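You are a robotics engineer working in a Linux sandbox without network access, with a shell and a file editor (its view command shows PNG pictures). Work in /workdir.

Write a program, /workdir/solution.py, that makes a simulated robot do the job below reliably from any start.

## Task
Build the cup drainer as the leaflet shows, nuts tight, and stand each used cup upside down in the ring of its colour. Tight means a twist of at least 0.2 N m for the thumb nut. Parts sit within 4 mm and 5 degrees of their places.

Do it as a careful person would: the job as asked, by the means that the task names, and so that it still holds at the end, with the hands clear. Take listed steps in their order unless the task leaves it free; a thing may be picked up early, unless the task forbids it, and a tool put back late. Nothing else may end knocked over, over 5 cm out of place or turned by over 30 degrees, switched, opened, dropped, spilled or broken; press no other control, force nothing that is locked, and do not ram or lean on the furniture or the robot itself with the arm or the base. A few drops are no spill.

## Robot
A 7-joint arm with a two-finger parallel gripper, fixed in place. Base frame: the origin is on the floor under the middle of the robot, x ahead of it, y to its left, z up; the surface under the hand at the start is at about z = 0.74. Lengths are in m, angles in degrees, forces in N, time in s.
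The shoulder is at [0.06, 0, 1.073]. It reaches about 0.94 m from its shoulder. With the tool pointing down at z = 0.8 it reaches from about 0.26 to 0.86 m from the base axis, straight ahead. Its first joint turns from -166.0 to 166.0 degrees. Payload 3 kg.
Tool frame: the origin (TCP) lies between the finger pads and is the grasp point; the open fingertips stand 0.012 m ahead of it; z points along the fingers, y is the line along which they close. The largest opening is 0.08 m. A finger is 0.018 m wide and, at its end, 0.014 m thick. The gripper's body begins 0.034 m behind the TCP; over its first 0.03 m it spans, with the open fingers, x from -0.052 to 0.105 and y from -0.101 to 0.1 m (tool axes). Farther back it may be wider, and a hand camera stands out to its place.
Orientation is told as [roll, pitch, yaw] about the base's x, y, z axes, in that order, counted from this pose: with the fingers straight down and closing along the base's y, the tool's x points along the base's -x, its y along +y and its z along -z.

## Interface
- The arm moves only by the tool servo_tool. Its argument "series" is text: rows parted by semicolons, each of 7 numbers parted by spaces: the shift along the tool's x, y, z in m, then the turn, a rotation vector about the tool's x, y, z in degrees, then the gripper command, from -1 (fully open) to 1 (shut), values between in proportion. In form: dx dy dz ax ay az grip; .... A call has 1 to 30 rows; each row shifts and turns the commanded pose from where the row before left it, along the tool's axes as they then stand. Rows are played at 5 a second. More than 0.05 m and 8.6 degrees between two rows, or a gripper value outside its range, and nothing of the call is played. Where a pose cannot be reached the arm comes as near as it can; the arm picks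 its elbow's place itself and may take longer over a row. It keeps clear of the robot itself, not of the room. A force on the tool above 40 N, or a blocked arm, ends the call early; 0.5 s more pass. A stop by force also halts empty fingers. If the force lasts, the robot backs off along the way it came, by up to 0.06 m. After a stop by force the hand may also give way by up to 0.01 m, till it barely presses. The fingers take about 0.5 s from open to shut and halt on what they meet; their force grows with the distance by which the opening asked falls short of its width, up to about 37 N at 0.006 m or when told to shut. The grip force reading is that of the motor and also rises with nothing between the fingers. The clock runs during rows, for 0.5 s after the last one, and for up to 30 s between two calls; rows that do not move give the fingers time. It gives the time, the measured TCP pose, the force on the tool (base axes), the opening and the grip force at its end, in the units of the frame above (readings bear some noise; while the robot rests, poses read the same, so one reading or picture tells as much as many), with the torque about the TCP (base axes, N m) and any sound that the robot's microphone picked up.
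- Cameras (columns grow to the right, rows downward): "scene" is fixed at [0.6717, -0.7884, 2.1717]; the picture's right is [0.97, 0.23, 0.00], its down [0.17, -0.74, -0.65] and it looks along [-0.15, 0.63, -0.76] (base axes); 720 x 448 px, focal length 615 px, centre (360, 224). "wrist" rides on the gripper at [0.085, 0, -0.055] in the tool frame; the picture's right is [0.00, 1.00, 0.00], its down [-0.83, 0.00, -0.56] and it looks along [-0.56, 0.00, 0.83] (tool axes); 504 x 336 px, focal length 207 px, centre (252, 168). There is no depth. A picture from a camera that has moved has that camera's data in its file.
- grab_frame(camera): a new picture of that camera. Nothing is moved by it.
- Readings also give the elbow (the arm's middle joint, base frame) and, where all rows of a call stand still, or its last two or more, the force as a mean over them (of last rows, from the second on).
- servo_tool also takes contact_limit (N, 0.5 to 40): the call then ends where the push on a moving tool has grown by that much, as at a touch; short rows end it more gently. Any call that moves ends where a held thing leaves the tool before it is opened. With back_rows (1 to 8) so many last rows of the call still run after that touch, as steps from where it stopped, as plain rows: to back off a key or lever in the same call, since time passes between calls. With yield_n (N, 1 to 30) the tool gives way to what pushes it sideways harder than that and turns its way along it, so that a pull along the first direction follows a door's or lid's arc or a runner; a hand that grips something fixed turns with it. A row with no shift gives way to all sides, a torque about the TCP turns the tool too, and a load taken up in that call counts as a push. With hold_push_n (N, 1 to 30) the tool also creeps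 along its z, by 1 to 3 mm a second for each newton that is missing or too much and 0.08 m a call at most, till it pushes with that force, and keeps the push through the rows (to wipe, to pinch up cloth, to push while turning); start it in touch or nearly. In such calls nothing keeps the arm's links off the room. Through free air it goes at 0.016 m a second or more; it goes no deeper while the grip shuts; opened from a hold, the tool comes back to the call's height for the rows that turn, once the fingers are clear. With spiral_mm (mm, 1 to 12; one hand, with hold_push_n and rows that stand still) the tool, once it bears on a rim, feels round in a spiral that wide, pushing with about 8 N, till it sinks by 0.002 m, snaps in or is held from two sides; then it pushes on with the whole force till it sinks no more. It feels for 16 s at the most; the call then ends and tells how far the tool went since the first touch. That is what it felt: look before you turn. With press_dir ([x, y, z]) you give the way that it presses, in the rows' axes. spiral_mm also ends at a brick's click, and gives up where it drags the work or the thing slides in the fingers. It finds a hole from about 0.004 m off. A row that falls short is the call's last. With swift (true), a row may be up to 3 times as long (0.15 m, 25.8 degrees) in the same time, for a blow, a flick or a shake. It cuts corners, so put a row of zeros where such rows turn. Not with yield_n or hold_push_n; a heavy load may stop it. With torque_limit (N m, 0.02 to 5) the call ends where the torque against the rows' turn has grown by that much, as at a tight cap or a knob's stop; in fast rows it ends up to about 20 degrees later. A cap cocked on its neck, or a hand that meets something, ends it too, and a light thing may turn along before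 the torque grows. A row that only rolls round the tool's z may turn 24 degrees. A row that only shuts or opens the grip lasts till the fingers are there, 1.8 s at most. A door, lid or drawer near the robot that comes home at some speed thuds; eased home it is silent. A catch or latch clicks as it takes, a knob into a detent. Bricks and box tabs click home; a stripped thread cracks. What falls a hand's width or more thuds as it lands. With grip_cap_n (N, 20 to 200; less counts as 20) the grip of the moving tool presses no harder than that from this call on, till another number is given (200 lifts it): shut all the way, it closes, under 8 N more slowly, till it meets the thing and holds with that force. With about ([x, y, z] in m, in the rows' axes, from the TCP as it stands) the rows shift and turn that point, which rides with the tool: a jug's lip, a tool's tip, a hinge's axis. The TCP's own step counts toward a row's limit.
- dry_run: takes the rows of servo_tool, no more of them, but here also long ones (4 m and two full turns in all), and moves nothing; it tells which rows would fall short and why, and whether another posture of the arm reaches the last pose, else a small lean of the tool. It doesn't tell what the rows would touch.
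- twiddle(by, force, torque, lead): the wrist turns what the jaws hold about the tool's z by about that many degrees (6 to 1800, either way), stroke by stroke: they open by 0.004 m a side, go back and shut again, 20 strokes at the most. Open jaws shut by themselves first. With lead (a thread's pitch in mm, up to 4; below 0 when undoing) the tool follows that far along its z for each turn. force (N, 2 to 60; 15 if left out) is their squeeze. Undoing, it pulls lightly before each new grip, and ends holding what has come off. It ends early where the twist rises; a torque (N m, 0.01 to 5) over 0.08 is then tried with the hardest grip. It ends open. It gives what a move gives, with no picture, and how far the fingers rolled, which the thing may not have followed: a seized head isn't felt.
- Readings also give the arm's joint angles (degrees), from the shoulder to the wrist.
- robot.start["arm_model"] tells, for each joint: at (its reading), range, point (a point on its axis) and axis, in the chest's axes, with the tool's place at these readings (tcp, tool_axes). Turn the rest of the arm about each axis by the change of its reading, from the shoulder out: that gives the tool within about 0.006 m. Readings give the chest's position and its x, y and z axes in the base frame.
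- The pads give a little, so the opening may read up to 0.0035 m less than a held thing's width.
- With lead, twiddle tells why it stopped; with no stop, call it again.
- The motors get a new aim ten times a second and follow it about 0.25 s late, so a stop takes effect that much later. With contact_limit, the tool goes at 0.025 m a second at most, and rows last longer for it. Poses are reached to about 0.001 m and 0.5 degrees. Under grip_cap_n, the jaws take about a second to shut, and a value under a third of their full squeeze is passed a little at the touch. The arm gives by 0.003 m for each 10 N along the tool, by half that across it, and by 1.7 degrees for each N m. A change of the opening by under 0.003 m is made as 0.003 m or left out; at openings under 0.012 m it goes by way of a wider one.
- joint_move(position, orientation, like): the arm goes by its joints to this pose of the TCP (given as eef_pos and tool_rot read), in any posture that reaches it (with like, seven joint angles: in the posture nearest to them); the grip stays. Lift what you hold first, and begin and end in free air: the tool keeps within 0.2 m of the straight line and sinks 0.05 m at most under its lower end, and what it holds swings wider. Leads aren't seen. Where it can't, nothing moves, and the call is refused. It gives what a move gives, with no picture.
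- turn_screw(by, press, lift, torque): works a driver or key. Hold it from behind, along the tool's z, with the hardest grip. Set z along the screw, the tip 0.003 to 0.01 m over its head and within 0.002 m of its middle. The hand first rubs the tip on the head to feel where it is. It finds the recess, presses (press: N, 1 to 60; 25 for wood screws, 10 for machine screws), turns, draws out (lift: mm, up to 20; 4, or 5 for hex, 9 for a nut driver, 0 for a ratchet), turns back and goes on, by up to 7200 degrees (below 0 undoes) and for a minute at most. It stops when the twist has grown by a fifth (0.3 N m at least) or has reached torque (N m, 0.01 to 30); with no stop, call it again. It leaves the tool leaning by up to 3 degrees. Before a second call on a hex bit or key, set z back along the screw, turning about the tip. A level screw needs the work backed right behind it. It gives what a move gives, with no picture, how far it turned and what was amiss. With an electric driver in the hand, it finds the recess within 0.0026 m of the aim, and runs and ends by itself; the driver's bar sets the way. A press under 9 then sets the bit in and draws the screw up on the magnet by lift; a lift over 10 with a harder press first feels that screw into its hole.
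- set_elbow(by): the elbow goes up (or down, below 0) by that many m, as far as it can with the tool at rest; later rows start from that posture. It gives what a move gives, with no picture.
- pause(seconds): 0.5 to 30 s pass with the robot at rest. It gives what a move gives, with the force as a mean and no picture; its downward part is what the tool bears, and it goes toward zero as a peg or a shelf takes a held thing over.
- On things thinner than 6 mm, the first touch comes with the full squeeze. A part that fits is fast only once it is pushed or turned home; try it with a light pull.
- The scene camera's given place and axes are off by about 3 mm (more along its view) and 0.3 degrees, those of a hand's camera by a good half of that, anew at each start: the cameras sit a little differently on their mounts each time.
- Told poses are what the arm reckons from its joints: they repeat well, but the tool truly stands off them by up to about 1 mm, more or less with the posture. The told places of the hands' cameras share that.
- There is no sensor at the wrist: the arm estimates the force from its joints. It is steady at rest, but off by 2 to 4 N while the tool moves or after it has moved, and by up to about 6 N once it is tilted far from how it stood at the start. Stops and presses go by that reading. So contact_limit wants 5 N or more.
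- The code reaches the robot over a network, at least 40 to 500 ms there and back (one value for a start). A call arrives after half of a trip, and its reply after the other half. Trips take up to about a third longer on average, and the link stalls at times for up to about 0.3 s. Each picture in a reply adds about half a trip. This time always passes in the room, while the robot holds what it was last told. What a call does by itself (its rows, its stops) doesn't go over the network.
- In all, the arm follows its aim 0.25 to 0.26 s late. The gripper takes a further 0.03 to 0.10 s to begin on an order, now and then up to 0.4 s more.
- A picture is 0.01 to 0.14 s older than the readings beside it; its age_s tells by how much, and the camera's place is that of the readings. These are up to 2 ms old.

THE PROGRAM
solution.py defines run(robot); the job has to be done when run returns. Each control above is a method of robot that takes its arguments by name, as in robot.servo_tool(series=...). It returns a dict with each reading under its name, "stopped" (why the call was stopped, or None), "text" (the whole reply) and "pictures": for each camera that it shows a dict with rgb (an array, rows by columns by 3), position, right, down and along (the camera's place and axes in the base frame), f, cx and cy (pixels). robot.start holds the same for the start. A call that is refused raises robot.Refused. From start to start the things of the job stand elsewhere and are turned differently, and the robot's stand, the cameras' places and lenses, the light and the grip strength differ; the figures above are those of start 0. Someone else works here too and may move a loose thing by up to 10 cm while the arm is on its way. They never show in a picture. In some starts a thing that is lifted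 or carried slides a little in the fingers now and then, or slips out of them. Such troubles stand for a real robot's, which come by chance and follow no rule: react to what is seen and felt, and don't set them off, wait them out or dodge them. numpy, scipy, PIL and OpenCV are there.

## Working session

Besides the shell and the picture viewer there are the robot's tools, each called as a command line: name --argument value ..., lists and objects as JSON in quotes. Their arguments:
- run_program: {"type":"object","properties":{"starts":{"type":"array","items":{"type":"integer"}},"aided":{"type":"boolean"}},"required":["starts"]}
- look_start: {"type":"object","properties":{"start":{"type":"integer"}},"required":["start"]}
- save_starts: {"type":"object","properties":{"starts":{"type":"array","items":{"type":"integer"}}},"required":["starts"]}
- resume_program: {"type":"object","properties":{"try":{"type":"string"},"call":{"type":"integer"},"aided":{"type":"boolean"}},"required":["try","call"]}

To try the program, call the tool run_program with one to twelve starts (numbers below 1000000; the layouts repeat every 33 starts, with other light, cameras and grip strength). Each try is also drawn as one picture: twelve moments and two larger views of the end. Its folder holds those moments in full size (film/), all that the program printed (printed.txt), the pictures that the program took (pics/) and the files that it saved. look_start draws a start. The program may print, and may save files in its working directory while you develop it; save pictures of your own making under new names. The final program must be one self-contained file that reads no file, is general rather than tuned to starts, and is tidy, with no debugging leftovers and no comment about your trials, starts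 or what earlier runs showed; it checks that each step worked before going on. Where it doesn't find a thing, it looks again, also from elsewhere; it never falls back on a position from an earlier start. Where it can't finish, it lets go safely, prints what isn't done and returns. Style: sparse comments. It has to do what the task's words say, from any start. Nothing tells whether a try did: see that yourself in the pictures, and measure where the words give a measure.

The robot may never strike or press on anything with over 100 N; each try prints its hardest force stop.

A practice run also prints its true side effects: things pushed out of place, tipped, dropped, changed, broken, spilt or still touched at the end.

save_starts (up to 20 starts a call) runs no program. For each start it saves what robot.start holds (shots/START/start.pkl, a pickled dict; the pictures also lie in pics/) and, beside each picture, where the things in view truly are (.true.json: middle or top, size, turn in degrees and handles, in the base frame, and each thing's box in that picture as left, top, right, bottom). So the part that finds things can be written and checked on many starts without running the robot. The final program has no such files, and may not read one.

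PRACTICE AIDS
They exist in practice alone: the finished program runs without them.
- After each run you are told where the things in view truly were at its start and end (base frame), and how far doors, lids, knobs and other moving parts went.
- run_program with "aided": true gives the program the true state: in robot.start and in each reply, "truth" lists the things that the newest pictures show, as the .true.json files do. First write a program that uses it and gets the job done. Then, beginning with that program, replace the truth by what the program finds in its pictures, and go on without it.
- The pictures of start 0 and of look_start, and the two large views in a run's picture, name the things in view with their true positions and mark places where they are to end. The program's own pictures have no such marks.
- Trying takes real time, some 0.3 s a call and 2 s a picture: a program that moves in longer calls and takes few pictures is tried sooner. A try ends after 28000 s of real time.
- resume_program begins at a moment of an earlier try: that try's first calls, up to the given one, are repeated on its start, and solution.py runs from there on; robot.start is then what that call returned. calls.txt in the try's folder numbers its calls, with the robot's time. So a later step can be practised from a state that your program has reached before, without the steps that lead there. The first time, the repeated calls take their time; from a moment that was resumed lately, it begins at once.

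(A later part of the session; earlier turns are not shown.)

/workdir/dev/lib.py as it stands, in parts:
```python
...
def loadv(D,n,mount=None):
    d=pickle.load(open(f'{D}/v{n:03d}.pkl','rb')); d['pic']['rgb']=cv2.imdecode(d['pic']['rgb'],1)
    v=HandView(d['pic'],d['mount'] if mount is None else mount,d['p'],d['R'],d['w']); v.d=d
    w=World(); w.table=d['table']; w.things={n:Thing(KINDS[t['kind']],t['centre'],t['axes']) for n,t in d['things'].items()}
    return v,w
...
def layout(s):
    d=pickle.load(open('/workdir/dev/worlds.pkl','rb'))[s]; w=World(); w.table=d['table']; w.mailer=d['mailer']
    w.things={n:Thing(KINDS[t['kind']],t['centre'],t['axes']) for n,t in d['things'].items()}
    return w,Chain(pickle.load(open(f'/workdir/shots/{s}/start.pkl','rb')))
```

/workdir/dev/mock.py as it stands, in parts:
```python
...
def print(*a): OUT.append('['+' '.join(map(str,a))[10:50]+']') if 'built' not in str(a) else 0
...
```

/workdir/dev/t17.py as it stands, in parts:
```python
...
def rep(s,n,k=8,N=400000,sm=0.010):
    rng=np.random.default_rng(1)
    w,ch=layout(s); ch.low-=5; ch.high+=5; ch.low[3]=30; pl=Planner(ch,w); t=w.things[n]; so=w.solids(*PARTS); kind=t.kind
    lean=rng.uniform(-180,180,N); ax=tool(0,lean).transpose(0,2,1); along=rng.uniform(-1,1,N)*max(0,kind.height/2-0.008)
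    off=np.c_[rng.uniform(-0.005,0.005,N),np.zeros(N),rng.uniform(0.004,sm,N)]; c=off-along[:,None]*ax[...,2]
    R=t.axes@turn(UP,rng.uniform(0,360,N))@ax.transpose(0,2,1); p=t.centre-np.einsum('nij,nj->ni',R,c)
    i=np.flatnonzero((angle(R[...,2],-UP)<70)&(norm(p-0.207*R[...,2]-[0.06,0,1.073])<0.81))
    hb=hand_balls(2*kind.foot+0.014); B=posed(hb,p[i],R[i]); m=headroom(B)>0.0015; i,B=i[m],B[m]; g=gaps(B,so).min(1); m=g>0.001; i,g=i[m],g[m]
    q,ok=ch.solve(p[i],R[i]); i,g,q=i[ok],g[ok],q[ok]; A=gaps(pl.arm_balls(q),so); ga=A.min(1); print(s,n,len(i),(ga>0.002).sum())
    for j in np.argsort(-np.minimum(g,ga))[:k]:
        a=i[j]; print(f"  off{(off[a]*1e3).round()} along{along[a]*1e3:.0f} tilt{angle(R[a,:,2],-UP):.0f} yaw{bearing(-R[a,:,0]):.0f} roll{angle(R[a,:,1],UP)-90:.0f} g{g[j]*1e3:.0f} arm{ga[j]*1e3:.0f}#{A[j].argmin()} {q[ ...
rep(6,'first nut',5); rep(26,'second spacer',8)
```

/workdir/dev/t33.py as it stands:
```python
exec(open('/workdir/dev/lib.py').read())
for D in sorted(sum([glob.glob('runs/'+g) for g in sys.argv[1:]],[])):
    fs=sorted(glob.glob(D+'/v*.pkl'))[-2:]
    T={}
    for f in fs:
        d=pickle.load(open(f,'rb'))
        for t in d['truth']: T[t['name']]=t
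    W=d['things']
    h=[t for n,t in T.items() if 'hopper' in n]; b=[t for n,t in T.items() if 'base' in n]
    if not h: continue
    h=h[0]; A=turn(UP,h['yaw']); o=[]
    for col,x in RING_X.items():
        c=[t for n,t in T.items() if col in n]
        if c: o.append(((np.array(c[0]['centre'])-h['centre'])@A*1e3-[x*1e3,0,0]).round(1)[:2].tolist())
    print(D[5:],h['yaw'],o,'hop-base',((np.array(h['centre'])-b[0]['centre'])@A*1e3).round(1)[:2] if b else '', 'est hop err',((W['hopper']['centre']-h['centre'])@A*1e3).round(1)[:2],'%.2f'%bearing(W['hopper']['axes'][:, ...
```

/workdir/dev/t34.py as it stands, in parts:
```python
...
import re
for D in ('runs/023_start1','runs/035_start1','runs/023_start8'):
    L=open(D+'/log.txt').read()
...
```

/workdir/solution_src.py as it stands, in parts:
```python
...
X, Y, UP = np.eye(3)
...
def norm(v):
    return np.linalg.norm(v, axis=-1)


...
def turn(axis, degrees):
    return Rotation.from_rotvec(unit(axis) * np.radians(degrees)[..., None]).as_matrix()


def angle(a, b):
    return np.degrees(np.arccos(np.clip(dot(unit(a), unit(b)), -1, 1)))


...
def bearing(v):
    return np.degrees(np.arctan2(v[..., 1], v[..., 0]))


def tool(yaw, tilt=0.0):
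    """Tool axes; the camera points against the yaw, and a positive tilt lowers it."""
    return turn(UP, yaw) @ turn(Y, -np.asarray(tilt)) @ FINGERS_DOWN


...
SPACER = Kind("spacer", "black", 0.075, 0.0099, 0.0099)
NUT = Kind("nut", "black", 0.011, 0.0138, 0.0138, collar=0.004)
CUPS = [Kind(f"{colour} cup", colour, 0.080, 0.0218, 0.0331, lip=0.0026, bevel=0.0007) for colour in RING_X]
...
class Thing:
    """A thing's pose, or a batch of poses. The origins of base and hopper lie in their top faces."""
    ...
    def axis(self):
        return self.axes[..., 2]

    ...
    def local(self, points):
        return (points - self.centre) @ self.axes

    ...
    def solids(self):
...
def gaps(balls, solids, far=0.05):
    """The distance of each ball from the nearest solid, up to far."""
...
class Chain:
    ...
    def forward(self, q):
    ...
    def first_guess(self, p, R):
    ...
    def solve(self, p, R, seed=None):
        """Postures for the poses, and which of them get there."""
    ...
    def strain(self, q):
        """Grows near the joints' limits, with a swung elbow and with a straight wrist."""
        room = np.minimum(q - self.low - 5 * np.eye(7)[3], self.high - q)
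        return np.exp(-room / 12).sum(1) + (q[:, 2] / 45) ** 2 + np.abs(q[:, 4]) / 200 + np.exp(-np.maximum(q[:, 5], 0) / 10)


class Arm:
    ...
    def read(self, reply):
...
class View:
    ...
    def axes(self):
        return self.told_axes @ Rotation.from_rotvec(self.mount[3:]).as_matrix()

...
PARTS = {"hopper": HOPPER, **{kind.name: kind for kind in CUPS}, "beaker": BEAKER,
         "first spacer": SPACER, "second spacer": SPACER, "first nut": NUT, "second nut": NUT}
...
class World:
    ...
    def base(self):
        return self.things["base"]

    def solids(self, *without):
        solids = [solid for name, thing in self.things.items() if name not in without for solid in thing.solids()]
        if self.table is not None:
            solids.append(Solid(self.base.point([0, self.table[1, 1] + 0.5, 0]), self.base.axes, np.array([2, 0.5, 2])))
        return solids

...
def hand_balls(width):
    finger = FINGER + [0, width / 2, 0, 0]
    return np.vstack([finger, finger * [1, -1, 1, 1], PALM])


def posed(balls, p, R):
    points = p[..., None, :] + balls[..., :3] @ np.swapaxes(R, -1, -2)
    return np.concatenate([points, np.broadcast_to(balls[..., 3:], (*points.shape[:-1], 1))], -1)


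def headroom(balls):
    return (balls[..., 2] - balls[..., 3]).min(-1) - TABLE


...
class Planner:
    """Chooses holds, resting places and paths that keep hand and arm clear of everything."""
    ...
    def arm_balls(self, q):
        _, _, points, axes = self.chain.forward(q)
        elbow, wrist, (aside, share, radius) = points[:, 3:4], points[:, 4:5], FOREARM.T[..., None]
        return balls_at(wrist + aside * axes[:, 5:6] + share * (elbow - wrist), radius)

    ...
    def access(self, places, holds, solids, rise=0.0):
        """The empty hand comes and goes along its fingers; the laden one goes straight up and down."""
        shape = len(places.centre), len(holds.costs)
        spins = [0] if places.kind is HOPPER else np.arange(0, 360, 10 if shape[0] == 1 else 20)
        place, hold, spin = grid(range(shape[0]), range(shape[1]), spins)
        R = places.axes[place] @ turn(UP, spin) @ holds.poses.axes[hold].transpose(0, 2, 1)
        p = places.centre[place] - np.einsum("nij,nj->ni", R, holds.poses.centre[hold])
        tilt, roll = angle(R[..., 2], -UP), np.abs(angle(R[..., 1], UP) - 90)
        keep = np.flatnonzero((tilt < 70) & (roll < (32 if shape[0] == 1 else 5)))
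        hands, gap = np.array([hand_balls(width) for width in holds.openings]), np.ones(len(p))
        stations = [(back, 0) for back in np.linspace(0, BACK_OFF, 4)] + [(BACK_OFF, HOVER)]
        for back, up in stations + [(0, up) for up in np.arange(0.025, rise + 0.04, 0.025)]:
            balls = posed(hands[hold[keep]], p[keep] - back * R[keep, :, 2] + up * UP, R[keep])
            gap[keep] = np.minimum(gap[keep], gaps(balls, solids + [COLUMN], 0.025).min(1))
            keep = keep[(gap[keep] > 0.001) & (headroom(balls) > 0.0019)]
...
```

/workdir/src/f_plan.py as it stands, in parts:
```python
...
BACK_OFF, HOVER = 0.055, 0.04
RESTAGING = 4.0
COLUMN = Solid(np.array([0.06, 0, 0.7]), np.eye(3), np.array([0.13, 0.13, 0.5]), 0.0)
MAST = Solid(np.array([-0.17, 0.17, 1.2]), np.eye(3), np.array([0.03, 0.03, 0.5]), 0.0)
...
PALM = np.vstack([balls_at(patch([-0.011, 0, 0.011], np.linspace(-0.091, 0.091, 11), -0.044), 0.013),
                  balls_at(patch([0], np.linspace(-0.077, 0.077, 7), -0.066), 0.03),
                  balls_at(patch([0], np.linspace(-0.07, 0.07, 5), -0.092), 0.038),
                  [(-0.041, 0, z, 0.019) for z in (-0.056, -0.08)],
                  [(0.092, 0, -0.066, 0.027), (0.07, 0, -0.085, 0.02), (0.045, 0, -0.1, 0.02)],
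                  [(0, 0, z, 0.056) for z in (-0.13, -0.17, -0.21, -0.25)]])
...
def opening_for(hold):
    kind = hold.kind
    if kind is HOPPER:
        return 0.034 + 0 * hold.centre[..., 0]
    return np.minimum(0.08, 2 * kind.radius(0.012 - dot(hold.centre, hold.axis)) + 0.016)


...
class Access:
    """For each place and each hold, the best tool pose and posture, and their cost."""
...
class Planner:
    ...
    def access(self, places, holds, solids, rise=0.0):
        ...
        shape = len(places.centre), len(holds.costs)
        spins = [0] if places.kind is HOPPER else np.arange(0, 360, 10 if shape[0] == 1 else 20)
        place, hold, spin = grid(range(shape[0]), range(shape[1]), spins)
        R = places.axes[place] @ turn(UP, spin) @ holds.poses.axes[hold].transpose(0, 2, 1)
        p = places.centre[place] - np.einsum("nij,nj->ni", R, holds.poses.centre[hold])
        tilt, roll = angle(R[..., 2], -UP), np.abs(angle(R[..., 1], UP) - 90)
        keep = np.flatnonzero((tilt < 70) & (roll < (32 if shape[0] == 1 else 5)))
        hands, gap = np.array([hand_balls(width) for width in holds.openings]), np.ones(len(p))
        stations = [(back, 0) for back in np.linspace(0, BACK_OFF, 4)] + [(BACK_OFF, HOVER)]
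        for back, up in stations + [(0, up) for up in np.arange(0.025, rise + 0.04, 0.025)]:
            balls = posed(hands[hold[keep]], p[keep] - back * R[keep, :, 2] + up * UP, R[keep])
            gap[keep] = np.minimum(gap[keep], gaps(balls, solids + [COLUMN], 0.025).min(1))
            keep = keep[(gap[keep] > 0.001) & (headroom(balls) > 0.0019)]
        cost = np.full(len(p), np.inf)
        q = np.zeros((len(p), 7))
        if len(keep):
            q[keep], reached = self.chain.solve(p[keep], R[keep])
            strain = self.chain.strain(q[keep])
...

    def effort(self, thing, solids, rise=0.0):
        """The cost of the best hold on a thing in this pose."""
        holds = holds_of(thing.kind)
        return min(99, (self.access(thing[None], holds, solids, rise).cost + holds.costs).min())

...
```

```bash
cd /workdir; python dev/t33.py '041_*' | cut -c1-90; grep -n "" runs/041_start19/log.txt | sed -n 22,125p | grep -v "watch v\|sighted\|jaws" | cut -c1-175
```

```text
041_start1 -45.0 [[-0.7, 0.7], [0.0, 0.0], [2.1, 0.7]] hop-base  est hop err [-0.7  0.1] -
041_start10 -45.0 [[-0.0, 0.0], [0.0, 0.0], [0.0, -0.0]] hop-base  est hop err [0.3 0.2] -
041_start11 -45.0 [[-0.7, 0.7], [1.4, -0.0], [2.9, -0.0]] hop-base  est hop err [0.9 0.6] 
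041_start12 -45.0 [[-1.4, 1.4], [-0.7, 0.7], [-0.7, 2.1]] hop-base  est hop err [ 1.2 -0.4
041_start17 -90.0 [[0.0, 2.0], [0.0, 2.0], [-0.0, -3.0]] hop-base  est hop err [-0.3 -0.3]
041_start18 -135.0 [[-0.7, 0.7], [2.1, 0.7], [0.0, -0.0]] hop-base  est hop err [-0.4 -0.1
041_start19 -45.0 [[-0.0, -1.4], [0.0, 0.0], [0.7, -2.1]] hop-base  est hop err [0.1 0.3] 
041_start9 -45.0 [[0.7, 2.1], [-0.7, 0.7], [0.0, 1.4]] hop-base  est hop err [0.1 0.4] -44
22:[c57 v13 t93 cpu34] take [ 0.  0. 20.] lean-0.0 side0.0 yaw40 tilt5 roll-0 cost0.2 q [ 18  32   1 121   3  23 -24]
25:  hold v16 0.61/0.7 a0.80 [-0.1 -0.  20.2] lean-0.1 side0.2 w 0.0546 38.4 (0.2 0.1 -0.1) 5/5
26:[c70 v16 t108 cpu35] put base [0.    0.    0.035] tilt0
27:  hold v17 0.64/0.7 a0.79 [-0.1 -0.  20.2] lean-0.1 side0.2 w 0.0546 39.1 (-0.2 0.5 -0.2) 0/1
29:  lower True [ 0.5 -0.   0.5] yaw115 tilt0 roll-0
30:  left v18 0.73/0.8 a0.60 off [0.7 0.4 0. ] (-0.6 -0.1 -0.3)
31:[c83 v18 t121 cpu36] inspect
32: inspected bea 0.85/1.6 a0.79(-0.2 -0.1 -0.3);
33:[c91 v20 t131 cpu40] FETCH first spacer 
34:[c91 v20 t131 cpu41] take [ 0.   0.  27.5] lean-0.0 side0.0 yaw70 tilt0 roll-0 cost0.1 q [ 31  33   0 114   0  32 -39]
37:  STOP servo_tool stopped in row 2: the held thing left the tool; the commanded pose is now the measured one
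38:>> Retrying: stopped in row 2: the held thing left the tool; the commanded pose is now the measured one
39:[c106 v23 t152 cpu41] SEARCH first spacer
40: find first spacer True 0.74/3.0 a0.96 (0.6 0.3 2.2)
41:>> Retrying: the first spacer is not in the fingers
42:[c117 v26 t164 cpu45] FETCH first spacer 
43:[c117 v26 t164 cpu46] take [ 0.   0.  27.5] lean-0.0 side0.0 yaw40 tilt-0 roll-0 cost0.4 q [ 31  33   0 115   0  32  -9]
46:  hold v29 0.87/0.7 a0.90 [-0.3  0.  27.7] lean-0.2 side0.2 w 0.0201 38.2 (1.2 0.4 0.3)
47:[c130 v29 t180 cpu46] put base [-0.142  0.     0.085] tilt0
48:  hold v30 0.92/0.7 a0.86 [-0.3  0.  27.7] lean-0.2 side0.2 w 0.0201 39.3 (-0.7 -0.3 -0.3)
50:  lower True [0.1 0.6 0.2] yaw125 tilt0 roll0
51:  left v31 0.59/0.9 a0.89 off [0.1 0.2 0. ] (-0.1 0.2 0.3)
52:[c143 v31 t196 cpu49] FETCH second spacer 
53:[c143 v31 t196 cpu51] take [ 0.   0.  27.5] lean-0.0 side0.0 yaw50 tilt0 roll-0 cost0.2 q [ 27  22   0 135   0  23 -23]
56:  hold v34 0.85/0.7 a0.91 [ 0.4  0.  27.9] lean-0.1 side0.2 w 0.0203 39.2 (-0.6 0.5 0.5)
57:[c156 v34 t212 cpu51] put base [0.142 0.    0.085] tilt0
58:  STOP joint_move the held thing left the tool; the commanded pose is now the measured one
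59:>> Retrying: the held thing left the tool; the commanded pose is now the measured one
60:[c161 v35 t217 cpu51] SEARCH second spacer
61: find second spacer True 0.89/3.0 a0.96 (0.7 -0.4 -0.2) 90/90
62:>> Retrying: the second spacer is not in the fingers
63:[c174 v38 t232 cpu55] FETCH second spacer 
64:[c174 v38 t232 cpu61] take [-19.5   0.   20.3] lean-60.0 side0.0 yaw-166 tilt30 roll-3 cost1.3 q [  25   55    0   79    2   76 -171]
66:[c184 v40 t253 cpu61] SEARCH hopper
67: find hopper True 0.91/3.0 a0.93 (0.4 0.1 0.4) y0.4
68:>> Retrying: not where it was: hopper
69:[c198 v43 t271 cpu66] FETCH second spacer 
70:[c198 v43 t271 cpu72] take [0. 0. 9.] lean-70.0 side0.0 yaw-165 tilt20 roll-3 cost1.4 q [  26   45    0   98    1   57 -170]
73:  hold v46 0.27/0.6 a0.63 [ 0.5 -0.   9. ] lean-70.1 side-0.1 w 0.0186 38.7 (0.2 -0.3 -0.3) 90/90
74:>> Retrying: there is no way to put the second spacer down
75:  hold v47 0.27/0.6 a0.63 [ 0.5 -0.   9. ] lean-70.1 side-0.1 w 0.0186 39.1 (0.3 -0.3 -0.3) 90/90
76:>> Retrying: there is no way to put the second spacer down
77:  hold v48 0.27/0.6 a0.63 [ 0.5 -0.   9. ] lean-70.1 side-0.1 w 0.0186 38.8 (0.3 -0.3 -0.3) 90/90
78:>> Retrying: there is no way to put the second spacer down
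79:  hold v49 0.28/0.6 a0.63 [ 0.5 -0.   9. ] lean-70.1 side-0.1 w 0.0186 39.3 (0.3 -0.3 -0.3) 90/90
80:>> Retrying: there is no way to put the second spacer down
81:  hold v50 0.26/0.6 a0.64 [ 0.5 -0.   9. ] lean-70.1 side-0.1 w 0.0186 38.9 (0.3 -0.3 -0.3) 90/90
82:>> Retrying: there is no way to put the second spacer down
83:  hold v51 0.25/0.6 a0.64 [ 0.5 -0.   9. ] lean-70.1 side-0.1 w 0.0186 38.6 (0.3 -0.3 -0.3) 90/90
84:>> Retrying: there is no way to put the second spacer down
85:  hold v52 0.26/0.6 a0.64 [ 0.5 -0.   9. ] lean-70.1 side-0.1 w 0.0186 39.4 (0.3 -0.3 -0.3) 90/90
86:[c225 v52 t332 cpu102] SET DOWN
87:  left v53 0.87/1.0 a0.93 off [-0.1 -0.1  0.1] (0.5 -0.5 -0.4) 90/90
88:[c233 v53 t341 cpu102] inspect
89: inspected bea 0.86/1.6 a0.80(-0.2 -0.2 -0.3); fir 0.56/1.5 a0.95(-0.2 0.6 0.3);
90:[c243 v55 t355 cpu106] FETCH second spacer 
91:[c243 v55 t355 cpu111] take [0. 0. 9.] lean-70.0 side0.0 yaw-166 tilt20 roll-3 cost0.5 q [  26   45    0   98    1   57 -170]
93:[c253 v57 t376 cpu112] SEARCH hopper
94: find hopper True 0.91/3.0 a0.93 (0.5 0.0 0.3) y0.3
95:>> Retrying: not where it was: hopper
96:[c267 v60 t394 cpu116] FETCH second spacer 
97:[c267 v60 t394 cpu122] take [0. 0. 9.] lean-70.0 side0.0 yaw-166 tilt22 roll-3 cost0.5 q [  26   45    0   97    1   59 -170]
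100:  hold v63 0.69/0.6 a0.63 [-0.3  0.3  7.6] lean-72.0 side0.1 w 0.0186 39.2 (1.1 0.2 1.8) 93/90
101:>> Retrying: there is no way to put the second spacer down
102:  hold v64 0.69/0.6 a0.63 [-0.3  0.3  7.6] lean-72.0 side0.1 w 0.0186 38.6 (1.1 0.2 1.9) 93/90
103:>> Retrying: there is no way to put the second spacer down
104:  hold v65 0.69/0.6 a0.63 [-0.3  0.3  7.6] lean-72.0 side0.1 w 0.0186 39.2 (1.1 0.2 1.8) 93/90
105:>> Retrying: there is no way to put the second spacer down
106:  hold v66 0.70/0.6 a0.63 [-0.3  0.3  7.6] lean-72.0 side0.1 w 0.0186 38.8 (1.1 0.2 1.8) 93/90
107:>> Retrying: there is no way to put the second spacer down
108:  hold v67 0.69/0.6 a0.63 [-0.3  0.3  7.6] lean-72.0 side0.1 w 0.0186 39.3 (1.1 0.2 1.9) 93/90
109:>> Retrying: there is no way to put the second spacer down
110:  hold v68 0.69/0.6 a0.63 [-0.3  0.3  7.6] lean-72.0 side0.1 w 0.0186 38.9 (1.1 0.2 1.9) 93/90
111:>> Retrying: there is no way to put the second spacer down
112:  hold v69 0.69/0.6 a0.63 [-0.3  0.3  7.6] lean-72.0 side0.1 w 0.0186 39.0 (1.1 0.2 1.9) 93/90
113:[c295 v69 t454 cpu151] SET DOWN
114:  left v70 0.76/1.0 a0.75 off [ 0.5  0.  -0.1] (1.2 -0.0 1.7) 93/90
115:[c303 v70 t463 cpu153] FETCH second spacer 
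116:[c303 v70 t463 cpu158] take [0. 0. 9.] lean-60.0 side0.0 yaw13 tilt28 roll-5 cost5.4 q [ 27  39  -1 131   0 -18  13]
119:  hold v73 0.90/0.7 a0.86 [ 0.2  0.2 13.5] lean-56.6 side0.3 w 0.0187 38.5 (1.8 1.4 -2.3) 87/90
120:[c318 v73 t488 cpu164] put base [ 0.38  -0.1    0.017] tilt0
121:  hold v74 0.36/0.7 a0.88 [ 1.2  0.  13.7] lean-56.0 side0.3 w 0.0184 38.4 (1.2 -1.1 -0.6) 1/179
122:  lower True [0.2 0.1 2.4] yaw160 tilt-56 roll-0
123:  left v75 0.26/1.0 a0.71 off [-0.3  0.  -0. ] (1.8 -0.8 -3.6) 0/180
124:[c332 v75 t508 cpu167] FETCH second spacer 
125:[c332 v75 t508 cpu168] take [ 0.   0.  22.5] lean-0.0 side0.0 yaw-170 tilt-0 roll0 cost1.4 q [  18   40    0  104    0   37 -172]
```

```bash
cd /workdir; python dev/t31.py '041_*' 2>&1 | sed -n '2p;4p;6p;15p'; python - <<'EOF'
import cv2,numpy as np
ims=[cv2.imread(f'/workdir/shots/{s}/pics/000_scene.png') for s in (6,26)]
cv2.imwrite('/workdir/view/a.png',np.hstack(ims))
EOF
python - <<'EOF'
exec(open('/workdir/dev/lib.py').read())
for s,n in ((6,'first nut'),(26,'second spacer')):
    w,ch=layout(s); print(s,'base',w.base.centre,bearing(w.base.axes[:,0]),w.table)
    for k,t in w.things.items(): print('  ',k,w.base.local(t.centre).round(3),t.axis.round(2),round(bearing(t.axes[:,0])-bearing(w.base.axes[:,0])))
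    print('  robot',w.base.local(np.array([0.06,0,0.76])))
EOF
```

```text
('prior', 'sighted') [-0.6   0.93] [1.1  1.45] [2.9 3. ]
('fih', 'sighted') [-0.63  0.85] [0.98 1.54] [2.9 3.3]
('tight', 'sighted') [-0.89  0.26] [0.77 1.28] [2.1 2.8]
('true', 'off') [-0.06 -0.45] [0.75 1.38] [2.2 3.5]
6 base [0.4448 0.5648 0.76  ] -45.02880352978404 [[-0.315 -0.235]
 [ 0.885  0.565]]
   base [0. 0. 0.] [0. 0. 1.] 0
   peg board [ 0.226  0.035 -0.02 ] [0. 0. 1.] 90
   first leaflet [-0.039  0.219 -0.02 ] [0. 0. 1.] -6
   second leaflet [ 0.554  0.248 -0.02 ] [0. 0. 1.] -1
   hopper [ 0.061 -0.155  0.022] [0. 0. 1.] -5
   orange cup [-0.244 -0.034  0.02 ] [0. 0. 1.] 45
   teal cup [-0.271  0.086  0.02 ] [0. 0. 1.] 45
   green cup [-0.243 -0.15   0.02 ] [0. 0. 1.] 45
   beaker [0.305 0.114 0.015] [0. 0. 1.] 45
   first spacer [-0.106  0.078  0.017] [0. 0. 1.] 45
   second spacer [0.015 0.068 0.017] [0. 0. 1.] 45
   first nut [ 0.268  0.201 -0.011] [0. 0. 1.] 45
   second nut [-0.112 -0.067 -0.011] [0. 0. 1.] 45
  robot [ 0.1276 -0.6714 -0.0001]
26 base [0.622  0.3258 0.76  ] -44.95092129534624 [[-0.315 -0.235]
 [ 0.885  0.565]]
   base [0. 0. 0.] [ 0. -0.  1.] 0
   peg board [ 0.224  0.036 -0.02 ] [0. 0. 1.] 90
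   first leaflet [ 0.067  0.17  -0.02 ] [0. 0. 1.] -1
   second leaflet [ 0.552  0.246 -0.02 ] [0. 0. 1.] 0
   hopper [-0.022 -0.161  0.022] [0. 0. 1.] 3
   orange cup [-0.245  0.028  0.02 ] [0. 0. 1.] 45
   teal cup [-0.257  0.267  0.02 ] [0. 0. 1.] 45
   green cup [-0.263 -0.147  0.02 ] [0. 0. 1.] 45
   beaker [ 0.192 -0.133  0.015] [0. 0. 1.] 45
   first spacer [-0.069  0.089  0.017] [0. 0. 1.] 45
   second spacer [0.245 0.161 0.013] [0.52 0.51 0.68] 99
   first nut [ 0.117  0.104 -0.011] [0. 0. 1.] 45
   second nut [ 0.232 -0.041 -0.001] [0. 0. 1.] 45
  robot [-0.1676 -0.6276  0.    ]
```

View /workdir/view/a.png

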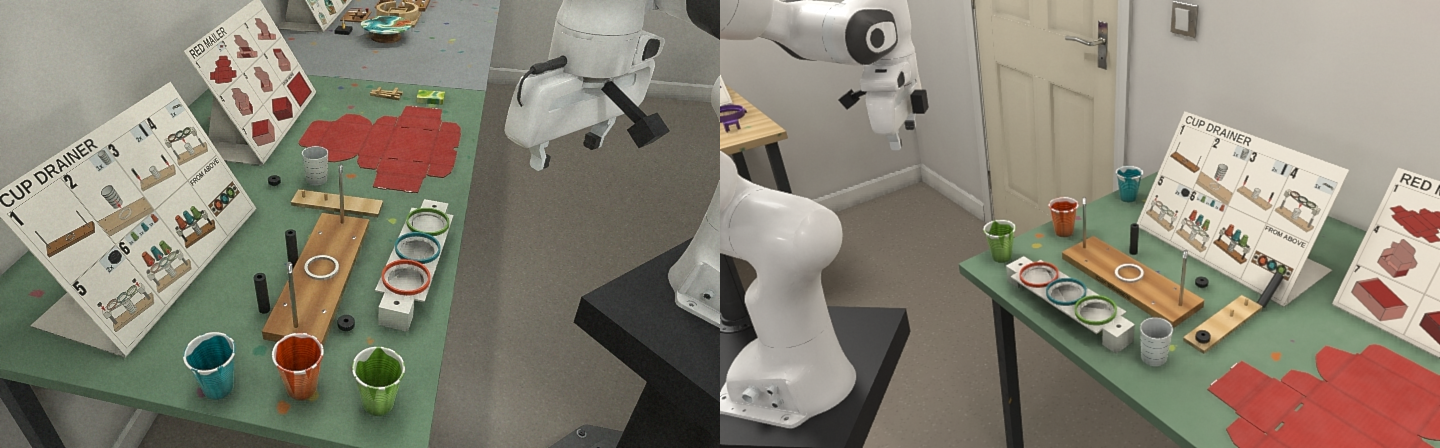

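```bash
cd /workdir; cat > dev/t35.py <<'EOF'
exec(open('/workdir/dev/lib.py').read())
def rep(s,n,k=3,N=600000,sm=0.010):
    rng=np.random.default_rng(1)
    w,ch=layout(s); print(ch.low,ch.high); ch.low-=4; ch.high+=4; ch.low[3]=31; pl=Planner(ch,w); t=w.things[n]; so=w.solids(*PARTS); kind=t.kind
    lean=rng.uniform(-180,180,N); ax=tool(0,lean).transpose(0,2,1); along=rng.uniform(-1,1,N)*max(0,kind.height/2-0.008)
    off=np.c_[rng.uniform(-0.005,0.005,N),np.zeros(N),rng.uniform(0.004,sm,N)]; c=off-along[:,None]*ax[...,2]
    R=t.axes@turn(UP,rng.uniform(0,360,N))@ax.transpose(0,2,1); p=t.centre-np.einsum('nij,nj->ni',R,c)
    i=np.flatnonzero((angle(R[...,2],-UP)<70)&(norm(p-0.207*R[...,2]-[0.06,0,1.073])<0.81))
    hb=hand_balls(2*kind.foot+0.014); B=posed(hb,p[i],R[i]); m=headroom(B)>0.0015; i,B=i[m],B[m]; g=gaps(B,so).min(1); m=g>0.001; i0,g0=i[m],g[m]
    for sw in (-80,-50,-25,0,25,50,80):
        i,g=i0,g0
        seed=ch.first_guess(p[i],R[i]); seed[:,1:6]=[80,sw,45,-sw,30]; seed[:,0]-=0.45*sw; seed=np.clip(seed,ch.low,ch.high)
        q,ok=ch.solve(p[i],R[i],seed); i,g,q=i[ok],g[ok],q[ok]; A=gaps(pl.arm_balls(q),so); ga=A.min(1); print(s,n,'swing',sw,len(i),(ga>0.002).sum())
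        for j in np.argsort(-np.minimum(g,ga))[:k]:
            a=i[j]; print(f"  off{(off[a]*1e3).round()} along{along[a]*1e3:.0f} tilt{angle(R[a,:,2],-UP):.0f} yaw{bearing(-R[a,:,0]):.0f} roll{angle(R[a,:,1],UP)-90:.0f} g{g[j]*1e3:.0f} arm{ga[j]*1e3:.0f}#{A[j].argmin()} {q[j].round()}")
rep(6,'first nut',2); rep(26,'second spacer',2)
EOF
python dev/t35.py
```

```text
[-157.  -92. -157.   33. -157.  -26. -202.] [157.  92. 157. 171. 157. 172. 112.]
6 first nut swing -80 383 7
  off[1. 0. 9.] along0 tilt42 yaw-121 roll0 g16 arm9#2 [  15.   96.   54.   37.  -45.   24. -206.]
  off[1. 0. 9.] along0 tilt40 yaw-121 roll0 g19 arm7#2 [  17.   95.   50.   36.  -40.   26. -206.]
6 first nut swing -50 616 17
  off[1. 0. 9.] along0 tilt42 yaw-121 roll0 g16 arm9#2 [  15.   96.   54.   37.  -45.   24. -206.]
  off[1. 0. 9.] along0 tilt40 yaw-121 roll0 g19 arm7#2 [  17.   95.   50.   36.  -40.   26. -206.]
6 first nut swing -25 664 17
  off[1. 0. 9.] along0 tilt42 yaw-121 roll0 g16 arm9#2 [  15.   96.   54.   37.  -45.   24. -206.]
  off[1. 0. 9.] along0 tilt40 yaw-121 roll0 g19 arm7#2 [  17.   95.   50.   36.  -40.   26. -206.]
6 first nut swing 0 679 17
  off[1. 0. 9.] along0 tilt42 yaw-121 roll0 g16 arm9#2 [  15.   96.   54.   37.  -45.   24. -206.]
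  off[1. 0. 9.] along0 tilt40 yaw-121 roll0 g19 arm7#2 [  17.   95.   50.   36.  -40.   26. -206.]
6 first nut swing 25 661 17
  off[1. 0. 9.] along0 tilt42 yaw-121 roll0 g16 arm9#2 [  15.   96.   54.   37.  -45.   24. -206.]
  off[1. 0. 9.] along0 tilt40 yaw-121 roll0 g19 arm7#2 [  17.   95.   50.   36.  -40.   26. -206.]
6 first nut swing 50 583 180
  off[1. 0. 9.] along0 tilt42 yaw-121 roll0 g16 arm9#2 [  15.   96.   54.   37.  -45.   24. -206.]
  off[-1.  0. 10.] along-0 tilt43 yaw-122 roll0 g16 arm7#2 [  14.   96.   53.   39.  -46.   21. -203.]
6 first nut swing 80 536 277
  off[ 1.  0. 10.] along0 tilt43 yaw-124 roll0 g16 arm8#2 [  13.   96.   55.   40.  -52.   22. -198.]
  off[ 1.  0. 10.] along0 tilt42 yaw-130 roll0 g11 arm8#2 [  13.   96.   54.   40.  -63.   21. -183.]
[-157.  -92. -157.   33. -157.  -26. -202.] [157.  92. 157. 171. 157. 172. 112.]
26 second spacer swing -80 862 0
  off[-2.  0.  9.] along-5 tilt57 yaw-132 roll-7 g1 arm-13#1 [  -4.   94.   45.   46.  -40.    0. -206.]
  off[-3.  0.  9.] along-13 tilt49 yaw-135 roll-4 g3 arm-14#1 [  -7.   92.   48.   48.  -42.   11. -206.]
26 second spacer swing -50 942 0
  off[-2.  0.  9.] along-5 tilt57 yaw-132 roll-7 g1 arm-13#1 [  -4.   94.   45.   46.  -40.    0. -206.]
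  off[-3.  0.  9.] along-13 tilt49 yaw-135 roll-4 g3 arm-14#1 [  -7.   92.   48.   48.  -42.   11. -206.]
26 second spacer swing -25 970 0
  off[-2.  0.  9.] along-5 tilt57 yaw-132 roll-7 g1 arm-13#1 [  -4.   94.   45.   46.  -40.    0. -206.]
  off[-3.  0.  9.] along-13 tilt49 yaw-135 roll-4 g3 arm-14#1 [  -7.   92.   48.   48.  -42.   11. -206.]
26 second spacer swing 0 989 0
  off[-2.  0.  9.] along-5 tilt57 yaw-132 roll-7 g1 arm-13#1 [  -4.   94.   45.   46.  -40.    0. -206.]
  off[-3.  0.  9.] along-13 tilt49 yaw-135 roll-4 g3 arm-14#1 [  -7.   92.   48.   48.  -42.   11. -206.]
26 second spacer swing 25 955 0
  off[-2.  0.  9.] along-5 tilt57 yaw-132 roll-7 g1 arm-13#1 [  -4.   94.   45.   46.  -40.    0. -206.]
  off[-3.  0.  9.] along-13 tilt49 yaw-135 roll-4 g3 arm-14#1 [  -7.   92.   48.   48.  -42.   11. -206.]
26 second spacer swing 50 887 0
  off[ 5.  0. 10.] along-13 tilt42 yaw-136 roll-9 g1 arm-8#1 [  -3.   86.   37.   48.  -57.   15. -181.]
  off[ 3.  0. 10.] along-6 tilt47 yaw-135 roll-8 g3 arm-9#1 [  -4.   90.   42.   46.  -54.   11. -188.]
26 second spacer swing 80 794 0
  off[ 5.  0. 10.] along-13 tilt42 yaw-136 roll-9 g1 arm-3#1 [ -11.   96.   62.   46.  -87.   25. -176.]
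  off[ 3.  0. 10.] along-6 tilt47 yaw-135 roll-8 g3 arm-4#2 [  -9.   96.   57.   44.  -75.   16. -184.]
```

```bash
cd /workdir; cat > dev/t36.py <<'EOF'
exec(open('/workdir/dev/lib.py').read())
def rep(w,ch,n,so,k=3,N=600000,sm=0.010,skew=30,q2=96):
    rng=np.random.default_rng(1)
    ch.high[1]=q2; pl=Planner(ch,w); t=w.things[n]; kind=t.kind
    lean=rng.uniform(-180,180,N); sk=rng.uniform(-skew,skew,N); ax=turn(X,0*sk)@tool(0,lean).transpose(0,2,1)@turn(X,sk); along=rng.uniform(-1,1,N)*max(0,kind.height/2-0.012)
    off=np.c_[rng.uniform(-0.004,0.004,N),np.zeros(N),rng.uniform(0.0,sm,N)]; c=off-along[:,None]*ax[...,2]
    R=t.axes@turn(UP,rng.uniform(0,360,N))@ax.transpose(0,2,1); p=t.centre-np.einsum('nij,nj->ni',R,c)
    i=np.flatnonzero((angle(R[...,2],-UP)<75)&(norm(p-0.207*R[...,2]-[0.06,0,1.073])<0.81))
    hb=hand_balls(2*kind.foot+0.016); B=posed(hb,p[i],R[i]); m=headroom(B)>0.0015; i,B=i[m],B[m]; g=gaps(B,so).min(1); print('best hand gap',g.max()); m=g>0.001; i0,g0=i[m],g[m]
    if len(i0)>6000: i0,g0=i0[:6000],g0[:6000]
    for sw in (-50,0,50,80):
        i,g=i0,g0
        if not len(i): continue
        seed=ch.first_guess(p[i],R[i]); seed[:,1:6]=[80,sw,45,-sw,30]; seed[:,0]-=0.45*sw; seed=np.clip(seed,ch.low,ch.high)
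        q,ok=ch.solve(p[i],R[i],seed); i,g,q=i[ok],g[ok],q[ok]; A=gaps(pl.arm_balls(q),so); ga=A.min(1); print(n,'swing',sw,len(i),(ga>0.002).sum())
        for j in np.argsort(-np.minimum(g,ga))[:k]:
            a=i[j]; print(f"  off{(off[a]*1e3).round()} along{along[a]*1e3:.0f} skew{sk[a]:.0f} tilt{angle(R[a,:,2],-UP):.0f} yaw{bearing(-R[a,:,0]):.0f} roll{angle(R[a,:,1],UP)-90:.0f} g{g[j]*1e3:.0f} arm{ga[j]*1e3:.0f}#{A[j].argmin()} {q[j].round()}")
w,ch=layout(26); rep(w,ch,'second spacer',w.solids(*PARTS))
fs=sorted(glob.glob('runs/035_start8/v*.pkl')); v,w=loadv('runs/035_start8',len(fs)-3); ch=layout(8)[1]
for k,t in w.things.items(): print('  ',k,w.base.local(t.centre).round(3),t.axis.round(2),round(bearing(t.axes[:,0])-bearing(w.base.axes[:,0])))
n=[n for n in ('first nut','second nut') if w.things[n].centre[2]<0.8][0]; rep(w,ch,n,w.solids(n,*[k.name for k in CUPS]),skew=12)
EOF
python dev/t36.py
```

```text
best hand gap 0.016645800358183065
second spacer swing -50 879 2
  off[-3.  0.  7.] along-15 skew-14 tilt54 yaw-115 roll-4 g4 arm2#0 [13. 86.  3. 34. 65. 36. 83.]
  off[ 2.  0. 10.] along-8 skew-15 tilt53 yaw-110 roll-21 g1 arm2#1 [  -7.   96.   49.   43.  -66.    5. -202.]
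  off[-1.  0. 10.] along-4 skew-8 tilt61 yaw-125 roll1 g1 arm7#0 [11. 86.  8. 34. 71. 36. 80.]
second spacer swing 0 1088 3
  off[2. 0. 8.] along5 skew-16 tilt64 yaw-105 roll-8 g3 arm3#1 [-2. 96. 55. 34. 18. 26. 79.]
  off[ 2.  0. 10.] along-8 skew-15 tilt53 yaw-110 roll-21 g1 arm2#1 [  -7.   96.   49.   43.  -66.    5. -202.]
  off[-1.  0. 10.] along-4 skew-8 tilt61 yaw-125 roll1 g1 arm4#1 [-5. 93. 52. 39. 15. 25. 93.]
second spacer swing 50 959 3
  off[2. 0. 8.] along5 skew-16 tilt64 yaw-105 roll-8 g3 arm3#1 [-2. 96. 55. 34. 18. 26. 79.]
  off[ 2.  0. 10.] along-8 skew-15 tilt53 yaw-110 roll-21 g1 arm2#1 [  -7.   96.   49.   43.  -66.    5. -202.]
  off[-1.  0. 10.] along-4 skew-8 tilt61 yaw-125 roll1 g1 arm2#1 [-7. 96. 59. 40.  2. 24. 97.]
second spacer swing 80 864 3
  off[2. 0. 8.] along5 skew-16 tilt64 yaw-105 roll-8 g3 arm3#1 [-2. 96. 55. 34. 18. 26. 79.]
  off[ 2.  0. 10.] along-8 skew-15 tilt53 yaw-110 roll-21 g1 arm2#1 [  -7.   96.   50.   43.  -67.    6. -202.]
  off[-1.  0. 10.] along-4 skew-8 tilt61 yaw-125 roll1 g1 arm2#1 [-7. 96. 59. 40.  2. 24. 97.]
   base [0. 0. 0.] [-0. -0.  1.] 0
   peg board [ 0.216  0.028 -0.02 ] [0. 0. 1.] 87
   first leaflet [ 0.018  0.198 -0.02 ] [0. 0. 1.] -6
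   second leaflet [ 0.548  0.241 -0.02 ] [0. 0. 1.] -3
   hopper [-0.    -0.     0.116] [-0. -0.  1.] 0
   orange cup [-0.223  0.082  0.02 ] [-0.  0.  1.] 45
   teal cup [0.34 0.16 0.02] [0. 0. 1.] 45
   green cup [-0.215 -0.135  0.02 ] [ 0. -0.  1.] 45
   beaker [-0.001 -0.     0.035] [-0. -0.  1.] 0
   first spacer [-0.142 -0.     0.037] [-0. -0.  1.] 0
   second spacer [ 0.142 -0.     0.037] [0. 0. 1.] 0
   first nut [-0.069  0.07  -0.012] [-0.  0.  1.] 45
   second nut [0.141 0.    0.126] [-0.  0.  1.] 45
best hand gap 0.010069316406662341
first nut swing -50 62 62
  off[-3.  0. 10.] along-0 skew-1 tilt24 yaw-128 roll-1 g10 arm48#0 [ 100.   60.  -41.   87.   42.   75. -186.]
  off[-1.  0.  9.] along0 skew0 tilt25 yaw-133 roll0 g9 arm49#0 [  98.   59.  -39.   88.   43.   75. -184.]
  off[2. 0. 9.] along-0 skew-4 tilt27 yaw-136 roll-4 g9 arm50#0 [  98.   60.  -40.   85.   41.   78. -179.]
first nut swing 0 62 62
  off[-3.  0. 10.] along-0 skew-1 tilt24 yaw-128 roll-1 g10 arm50#0 [  65.   50.    4.   89.    3.   65. -166.]
  off[-1.  0.  9.] along0 skew0 tilt25 yaw-133 roll0 g9 arm50#0 [  62.   49.    6.   90.    5.   64. -163.]
  off[2. 0. 9.] along-0 skew-4 tilt27 yaw-136 roll-4 g9 arm50#0 [  64.   51.    4.   87.    4.   68. -159.]
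first nut swing 50 62 62
  off[-3.  0. 10.] along-0 skew-1 tilt24 yaw-128 roll-1 g10 arm50#0 [  32.   63.   46.   87.  -36.   72. -144.]
  off[-1.  0.  9.] along0 skew0 tilt25 yaw-133 roll0 g9 arm50#0 [  30.   64.   47.   88.  -35.   71. -141.]
  off[2. 0. 9.] along-0 skew-4 tilt27 yaw-136 roll-4 g9 arm50#0 [  32.   64.   46.   86.  -35.   75. -138.]
first nut swing 80 62 62
  off[-3.  0. 10.] along-0 skew-1 tilt24 yaw-128 roll-1 g10 arm50#0 [  22.   77.   64.   85.  -56.   83. -136.]
  off[-1.  0.  9.] along0 skew0 tilt25 yaw-133 roll0 g9 arm50#0 [  20.   78.   65.   86.  -55.   82. -132.]
  off[2. 0. 9.] along-0 skew-4 tilt27 yaw-136 roll-4 g9 arm50#0 [  23.   78.   64.   84.  -54.   85. -130.]
```

```bash
cd /workdir; cp -r src /tmp/src_ctx7; python - <<'EOF'
s=open('src/f_plan.py').read()
s=s.replace('''    def effort(self, thing, solids, rise=0.0):''','''    def tight_access(self, thing, solids):
        """Breeds holds on a round thing, skewed ones too, and postures with a swung elbow, for the most room to get at it."""
        kind, chain, random = thing.kind, self.chain, self.random
        spans = np.array([180, 180, {SPACER: 25, NUT: 8}.get(kind, 4), max(0, kind.height / 2 - 0.013), 0.003, 0.005])
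        genes = random.uniform(-1, 1, (20000, 6))
        seeds = random.uniform(-1, 1, (len(genes), 7)) * [0, 0, 70, 0, 60, 0, 0]
        for generation, spread in enumerate(np.geomspace(0.2, 0.02, 12)):
            spin, lean, skew, along, aside, short = (genes * spans).T
            axes = tool(0, lean).transpose(0, 2, 1) @ turn(X, skew)
            holds = Thing(kind, np.stack([aside, 0 * aside, short + 0.005], 1) - along[:, None] * axes[..., 2], axes)
            R = thing.axes @ turn(UP, spin) @ axes.transpose(0, 2, 1)
            p = thing.centre - np.einsum("nij,nj->ni", R, holds.centre)
            hand = posed(hand_balls(opening_for(holds).max()), p, R)
            room = np.minimum(gaps(hand[:, -len(PALM):], thing.solids()).min(1) + 0.005, 2 * headroom(hand) + 0.002)
            keep = np.argsort(-room)[:3000]
            for back, up in STATIONS + [(0, 0.03)]:
                moved = hand[keep] + np.c_[up * UP - back * R[keep, :, 2], 0 * keep][:, None]
                room[keep] = np.minimum(room[keep], gaps(moved, solids + [COLUMN], 0.012).min(1))
            keep = keep[np.argsort(-room[keep])[:1200]]
            seed = seeds[keep] + (0 if generation else chain.first_guess(p[keep], R[keep]))
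            q = chain.solve(p[keep], R[keep], np.clip(seed, chain.low, chain.high))[0]
            at, reached_axes = chain.forward(q)[:2]
            arm = self.arm_balls(q)
            room = np.min([room[keep], gaps(arm, solids).min(1), headroom(arm)], 0)
            room -= 2 * np.maximum(0, norm(at - p[keep]) + 0.2 * norm(reached_axes - R[keep]).max(1) - 0.0005)
            order = np.argsort(0.001 * (chain.strain(q) + norm(genes[keep, 2:] + [0, 0, 0, 1]) ** 2 / 2) - room)
            best = keep[order[0]]
            result = holds[best], Access(room[order[0]], p[best], R[best], q[order[0]])
            parents, change = np.repeat(order[:100], 12), spread * (np.arange(1200) % 12 > 0)[:, None]
            genes = genes[keep[parents]] + change * [0.4, 0.4, 3, 3, 3, 3] * random.normal(size=(1200, 6))
            genes[:, 2:] = np.clip(genes[:, 2:], -1, 1)
            seeds = q[parents] + change * [0, 0, 200, 0, 0, 0, 0] * random.normal(size=(1200, 7))
        return result

    def effort(self, thing, solids, rise=0.0):''')
s=s.replace('''        stations = [(back, 0) for back in np.linspace(0, BACK_OFF, 4)] + [(BACK_OFF, HOVER)]
        for back, up in stations + [''','''        for back, up in STATIONS + [''')
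s=s.replace("RESTAGING = 4.0\n","STATIONS = [(back, 0) for back in np.linspace(0, BACK_OFF, 4)] + [(BACK_OFF, HOVER)]\nRESTAGING = 4.0\n")
open('src/f_plan.py','w').write(s)
EOF
cat > dev/t37.py <<'EOF'
exec(open('/workdir/dev/lib.py').read())
def rep(w,ch,n,so,q2=92):
    ch.high[1]=q2; pl=Planner(ch,w)
    for k in range(3):
        t0=time.time(); h,a=pl.tight_access(w.things[n],so)
        print(n,q2,f"room{a.cost*1e3:.1f} hold{(h.centre*1e3).round()} skew{np.degrees(h.axis[1]):.0f} tilt{angle(a.R[:,2],-UP):.0f} yaw{bearing(-a.R[:,0]):.0f} roll{angle(a.R[:,1],UP)-90:.0f} {a.q.round()} arm{gaps(pl.arm_balls(a.q[None]),so).min()*1e3:.0f} {time.time()-t0:.1f}s")
for q2 in (92,96):
    w,ch=layout(6); rep(w,ch,'first nut',w.solids(*PARTS),q2)
    w,ch=layout(26); rep(w,ch,'second spacer',w.solids(*PARTS),q2)
fs=sorted(glob.glob('runs/035_start8/v*.pkl')); v,w=loadv('runs/035_start8',len(fs)-3); ch=layout(8)[1]
rep(w,ch,'first nut',w.solids('first nut'))
fs=sorted(glob.glob('runs/035_start1/v*.pkl')); v,w=loadv('runs/035_start1',len(fs)-3); ch=layout(1)[1]
rep(w,ch,'teal cup',w.solids('teal cup'))
EOF
python dev/t37.py
```

```text
first nut 92 room10.7 hold[-3. -0. 10.] skew-0 tilt49 yaw-119 roll0 [ 35.  84.   2.  39.  58.  20. 105.] arm26 3.0s
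first nut 92 room10.8 hold[-3.  0. 10.] skew0 tilt48 yaw-122 roll-0 [ 39.  85.  -5.  39.  66.  21. 106.] arm20 3.1s
first nut 92 room10.9 hold[-3.  0. 10.] skew-0 tilt46 yaw-118 roll0 [ 33.  85.   7.  39.  45.  21. 112.] arm25 3.1s
second spacer 92 room9.5 hold[ 2.  2. 11.] skew18 tilt57 yaw-107 roll-7 [ 3. 90. 32. 33. 34. 32. 83.] arm10 3.7s
second spacer 92 room8.4 hold[ 2.  1. 11.] skew17 tilt58 yaw-109 roll-6 [ 1. 90. 38. 35. 28. 30. 84.] arm8 3.9s
second spacer 92 room9.3 hold[ 2.  1. 11.] skew17 tilt58 yaw-108 roll-6 [ 1. 90. 36. 34. 30. 31. 83.] arm9 3.8s
first nut 96 room10.8 hold[-3. -0. 10.] skew-0 tilt49 yaw-123 roll0 [ 38.  85.  -3.  39.  64.  18. 107.] arm16 3.1s
first nut 96 room10.7 hold[-3.  0. 10.] skew0 tilt48 yaw-119 roll-0 [ 33.  84.   7.  40.  51.  20. 106.] arm26 3.2s
first nut 96 room10.8 hold[-3. -0. 10.] skew0 tilt48 yaw-119 roll-0 [ 37.  85.  -2.  38.  61.  22. 105.] arm26 3.1s
second spacer 96 room9.7 hold[ 2.  2. 11.] skew16 tilt57 yaw-111 roll-5 [ 3. 90. 33. 33. 33. 32. 85.] arm10 3.4s
second spacer 96 room9.2 hold[ 6.  2. 12.] skew15 tilt55 yaw-114 roll-4 [ 5. 88. 25. 34. 40. 33. 87.] arm9 3.5s
second spacer 96 room8.7 hold[ 4.  2. 11.] skew17 tilt57 yaw-110 roll-6 [ 4. 89. 28. 33. 40. 32. 82.] arm10 3.5s
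first nut 92 room6.1 hold[-1.  0. 10.] skew-1 tilt29 yaw-124 roll1 [  71.   53.   -4.   83.   11.   73. -174.] arm50 4.0s
first nut 92 room6.3 hold[-1. -0. 10.] skew-0 tilt29 yaw-124 roll0 [  61.   53.    8.   83.   -0.   73. -168.] arm50 3.9s
first nut 92 room6.2 hold[-2. -0. 10.] skew-0 tilt29 yaw-123 roll0 [  64.   53.    5.   83.    2.   72. -170.] arm50 4.0s
teal cup 92 room10.7 hold[-28.  -2.  12.] skew-4 tilt53 yaw-85 roll45 [ 57.  43.  -8.  82.  50.  90. 108.] arm50 3.7s
teal cup 92 room11.2 hold[-9. -0.  9.] skew3 tilt9 yaw93 roll0 [ 74.  21. -12. 119.  16.  34. -42.] arm50 3.5s
teal cup 92 room11.4 hold[-9. -0.  8.] skew4 tilt7 yaw94 roll-0 [ 65.  21.  -3. 117.   7.  36. -37.] arm50 3.4s
```

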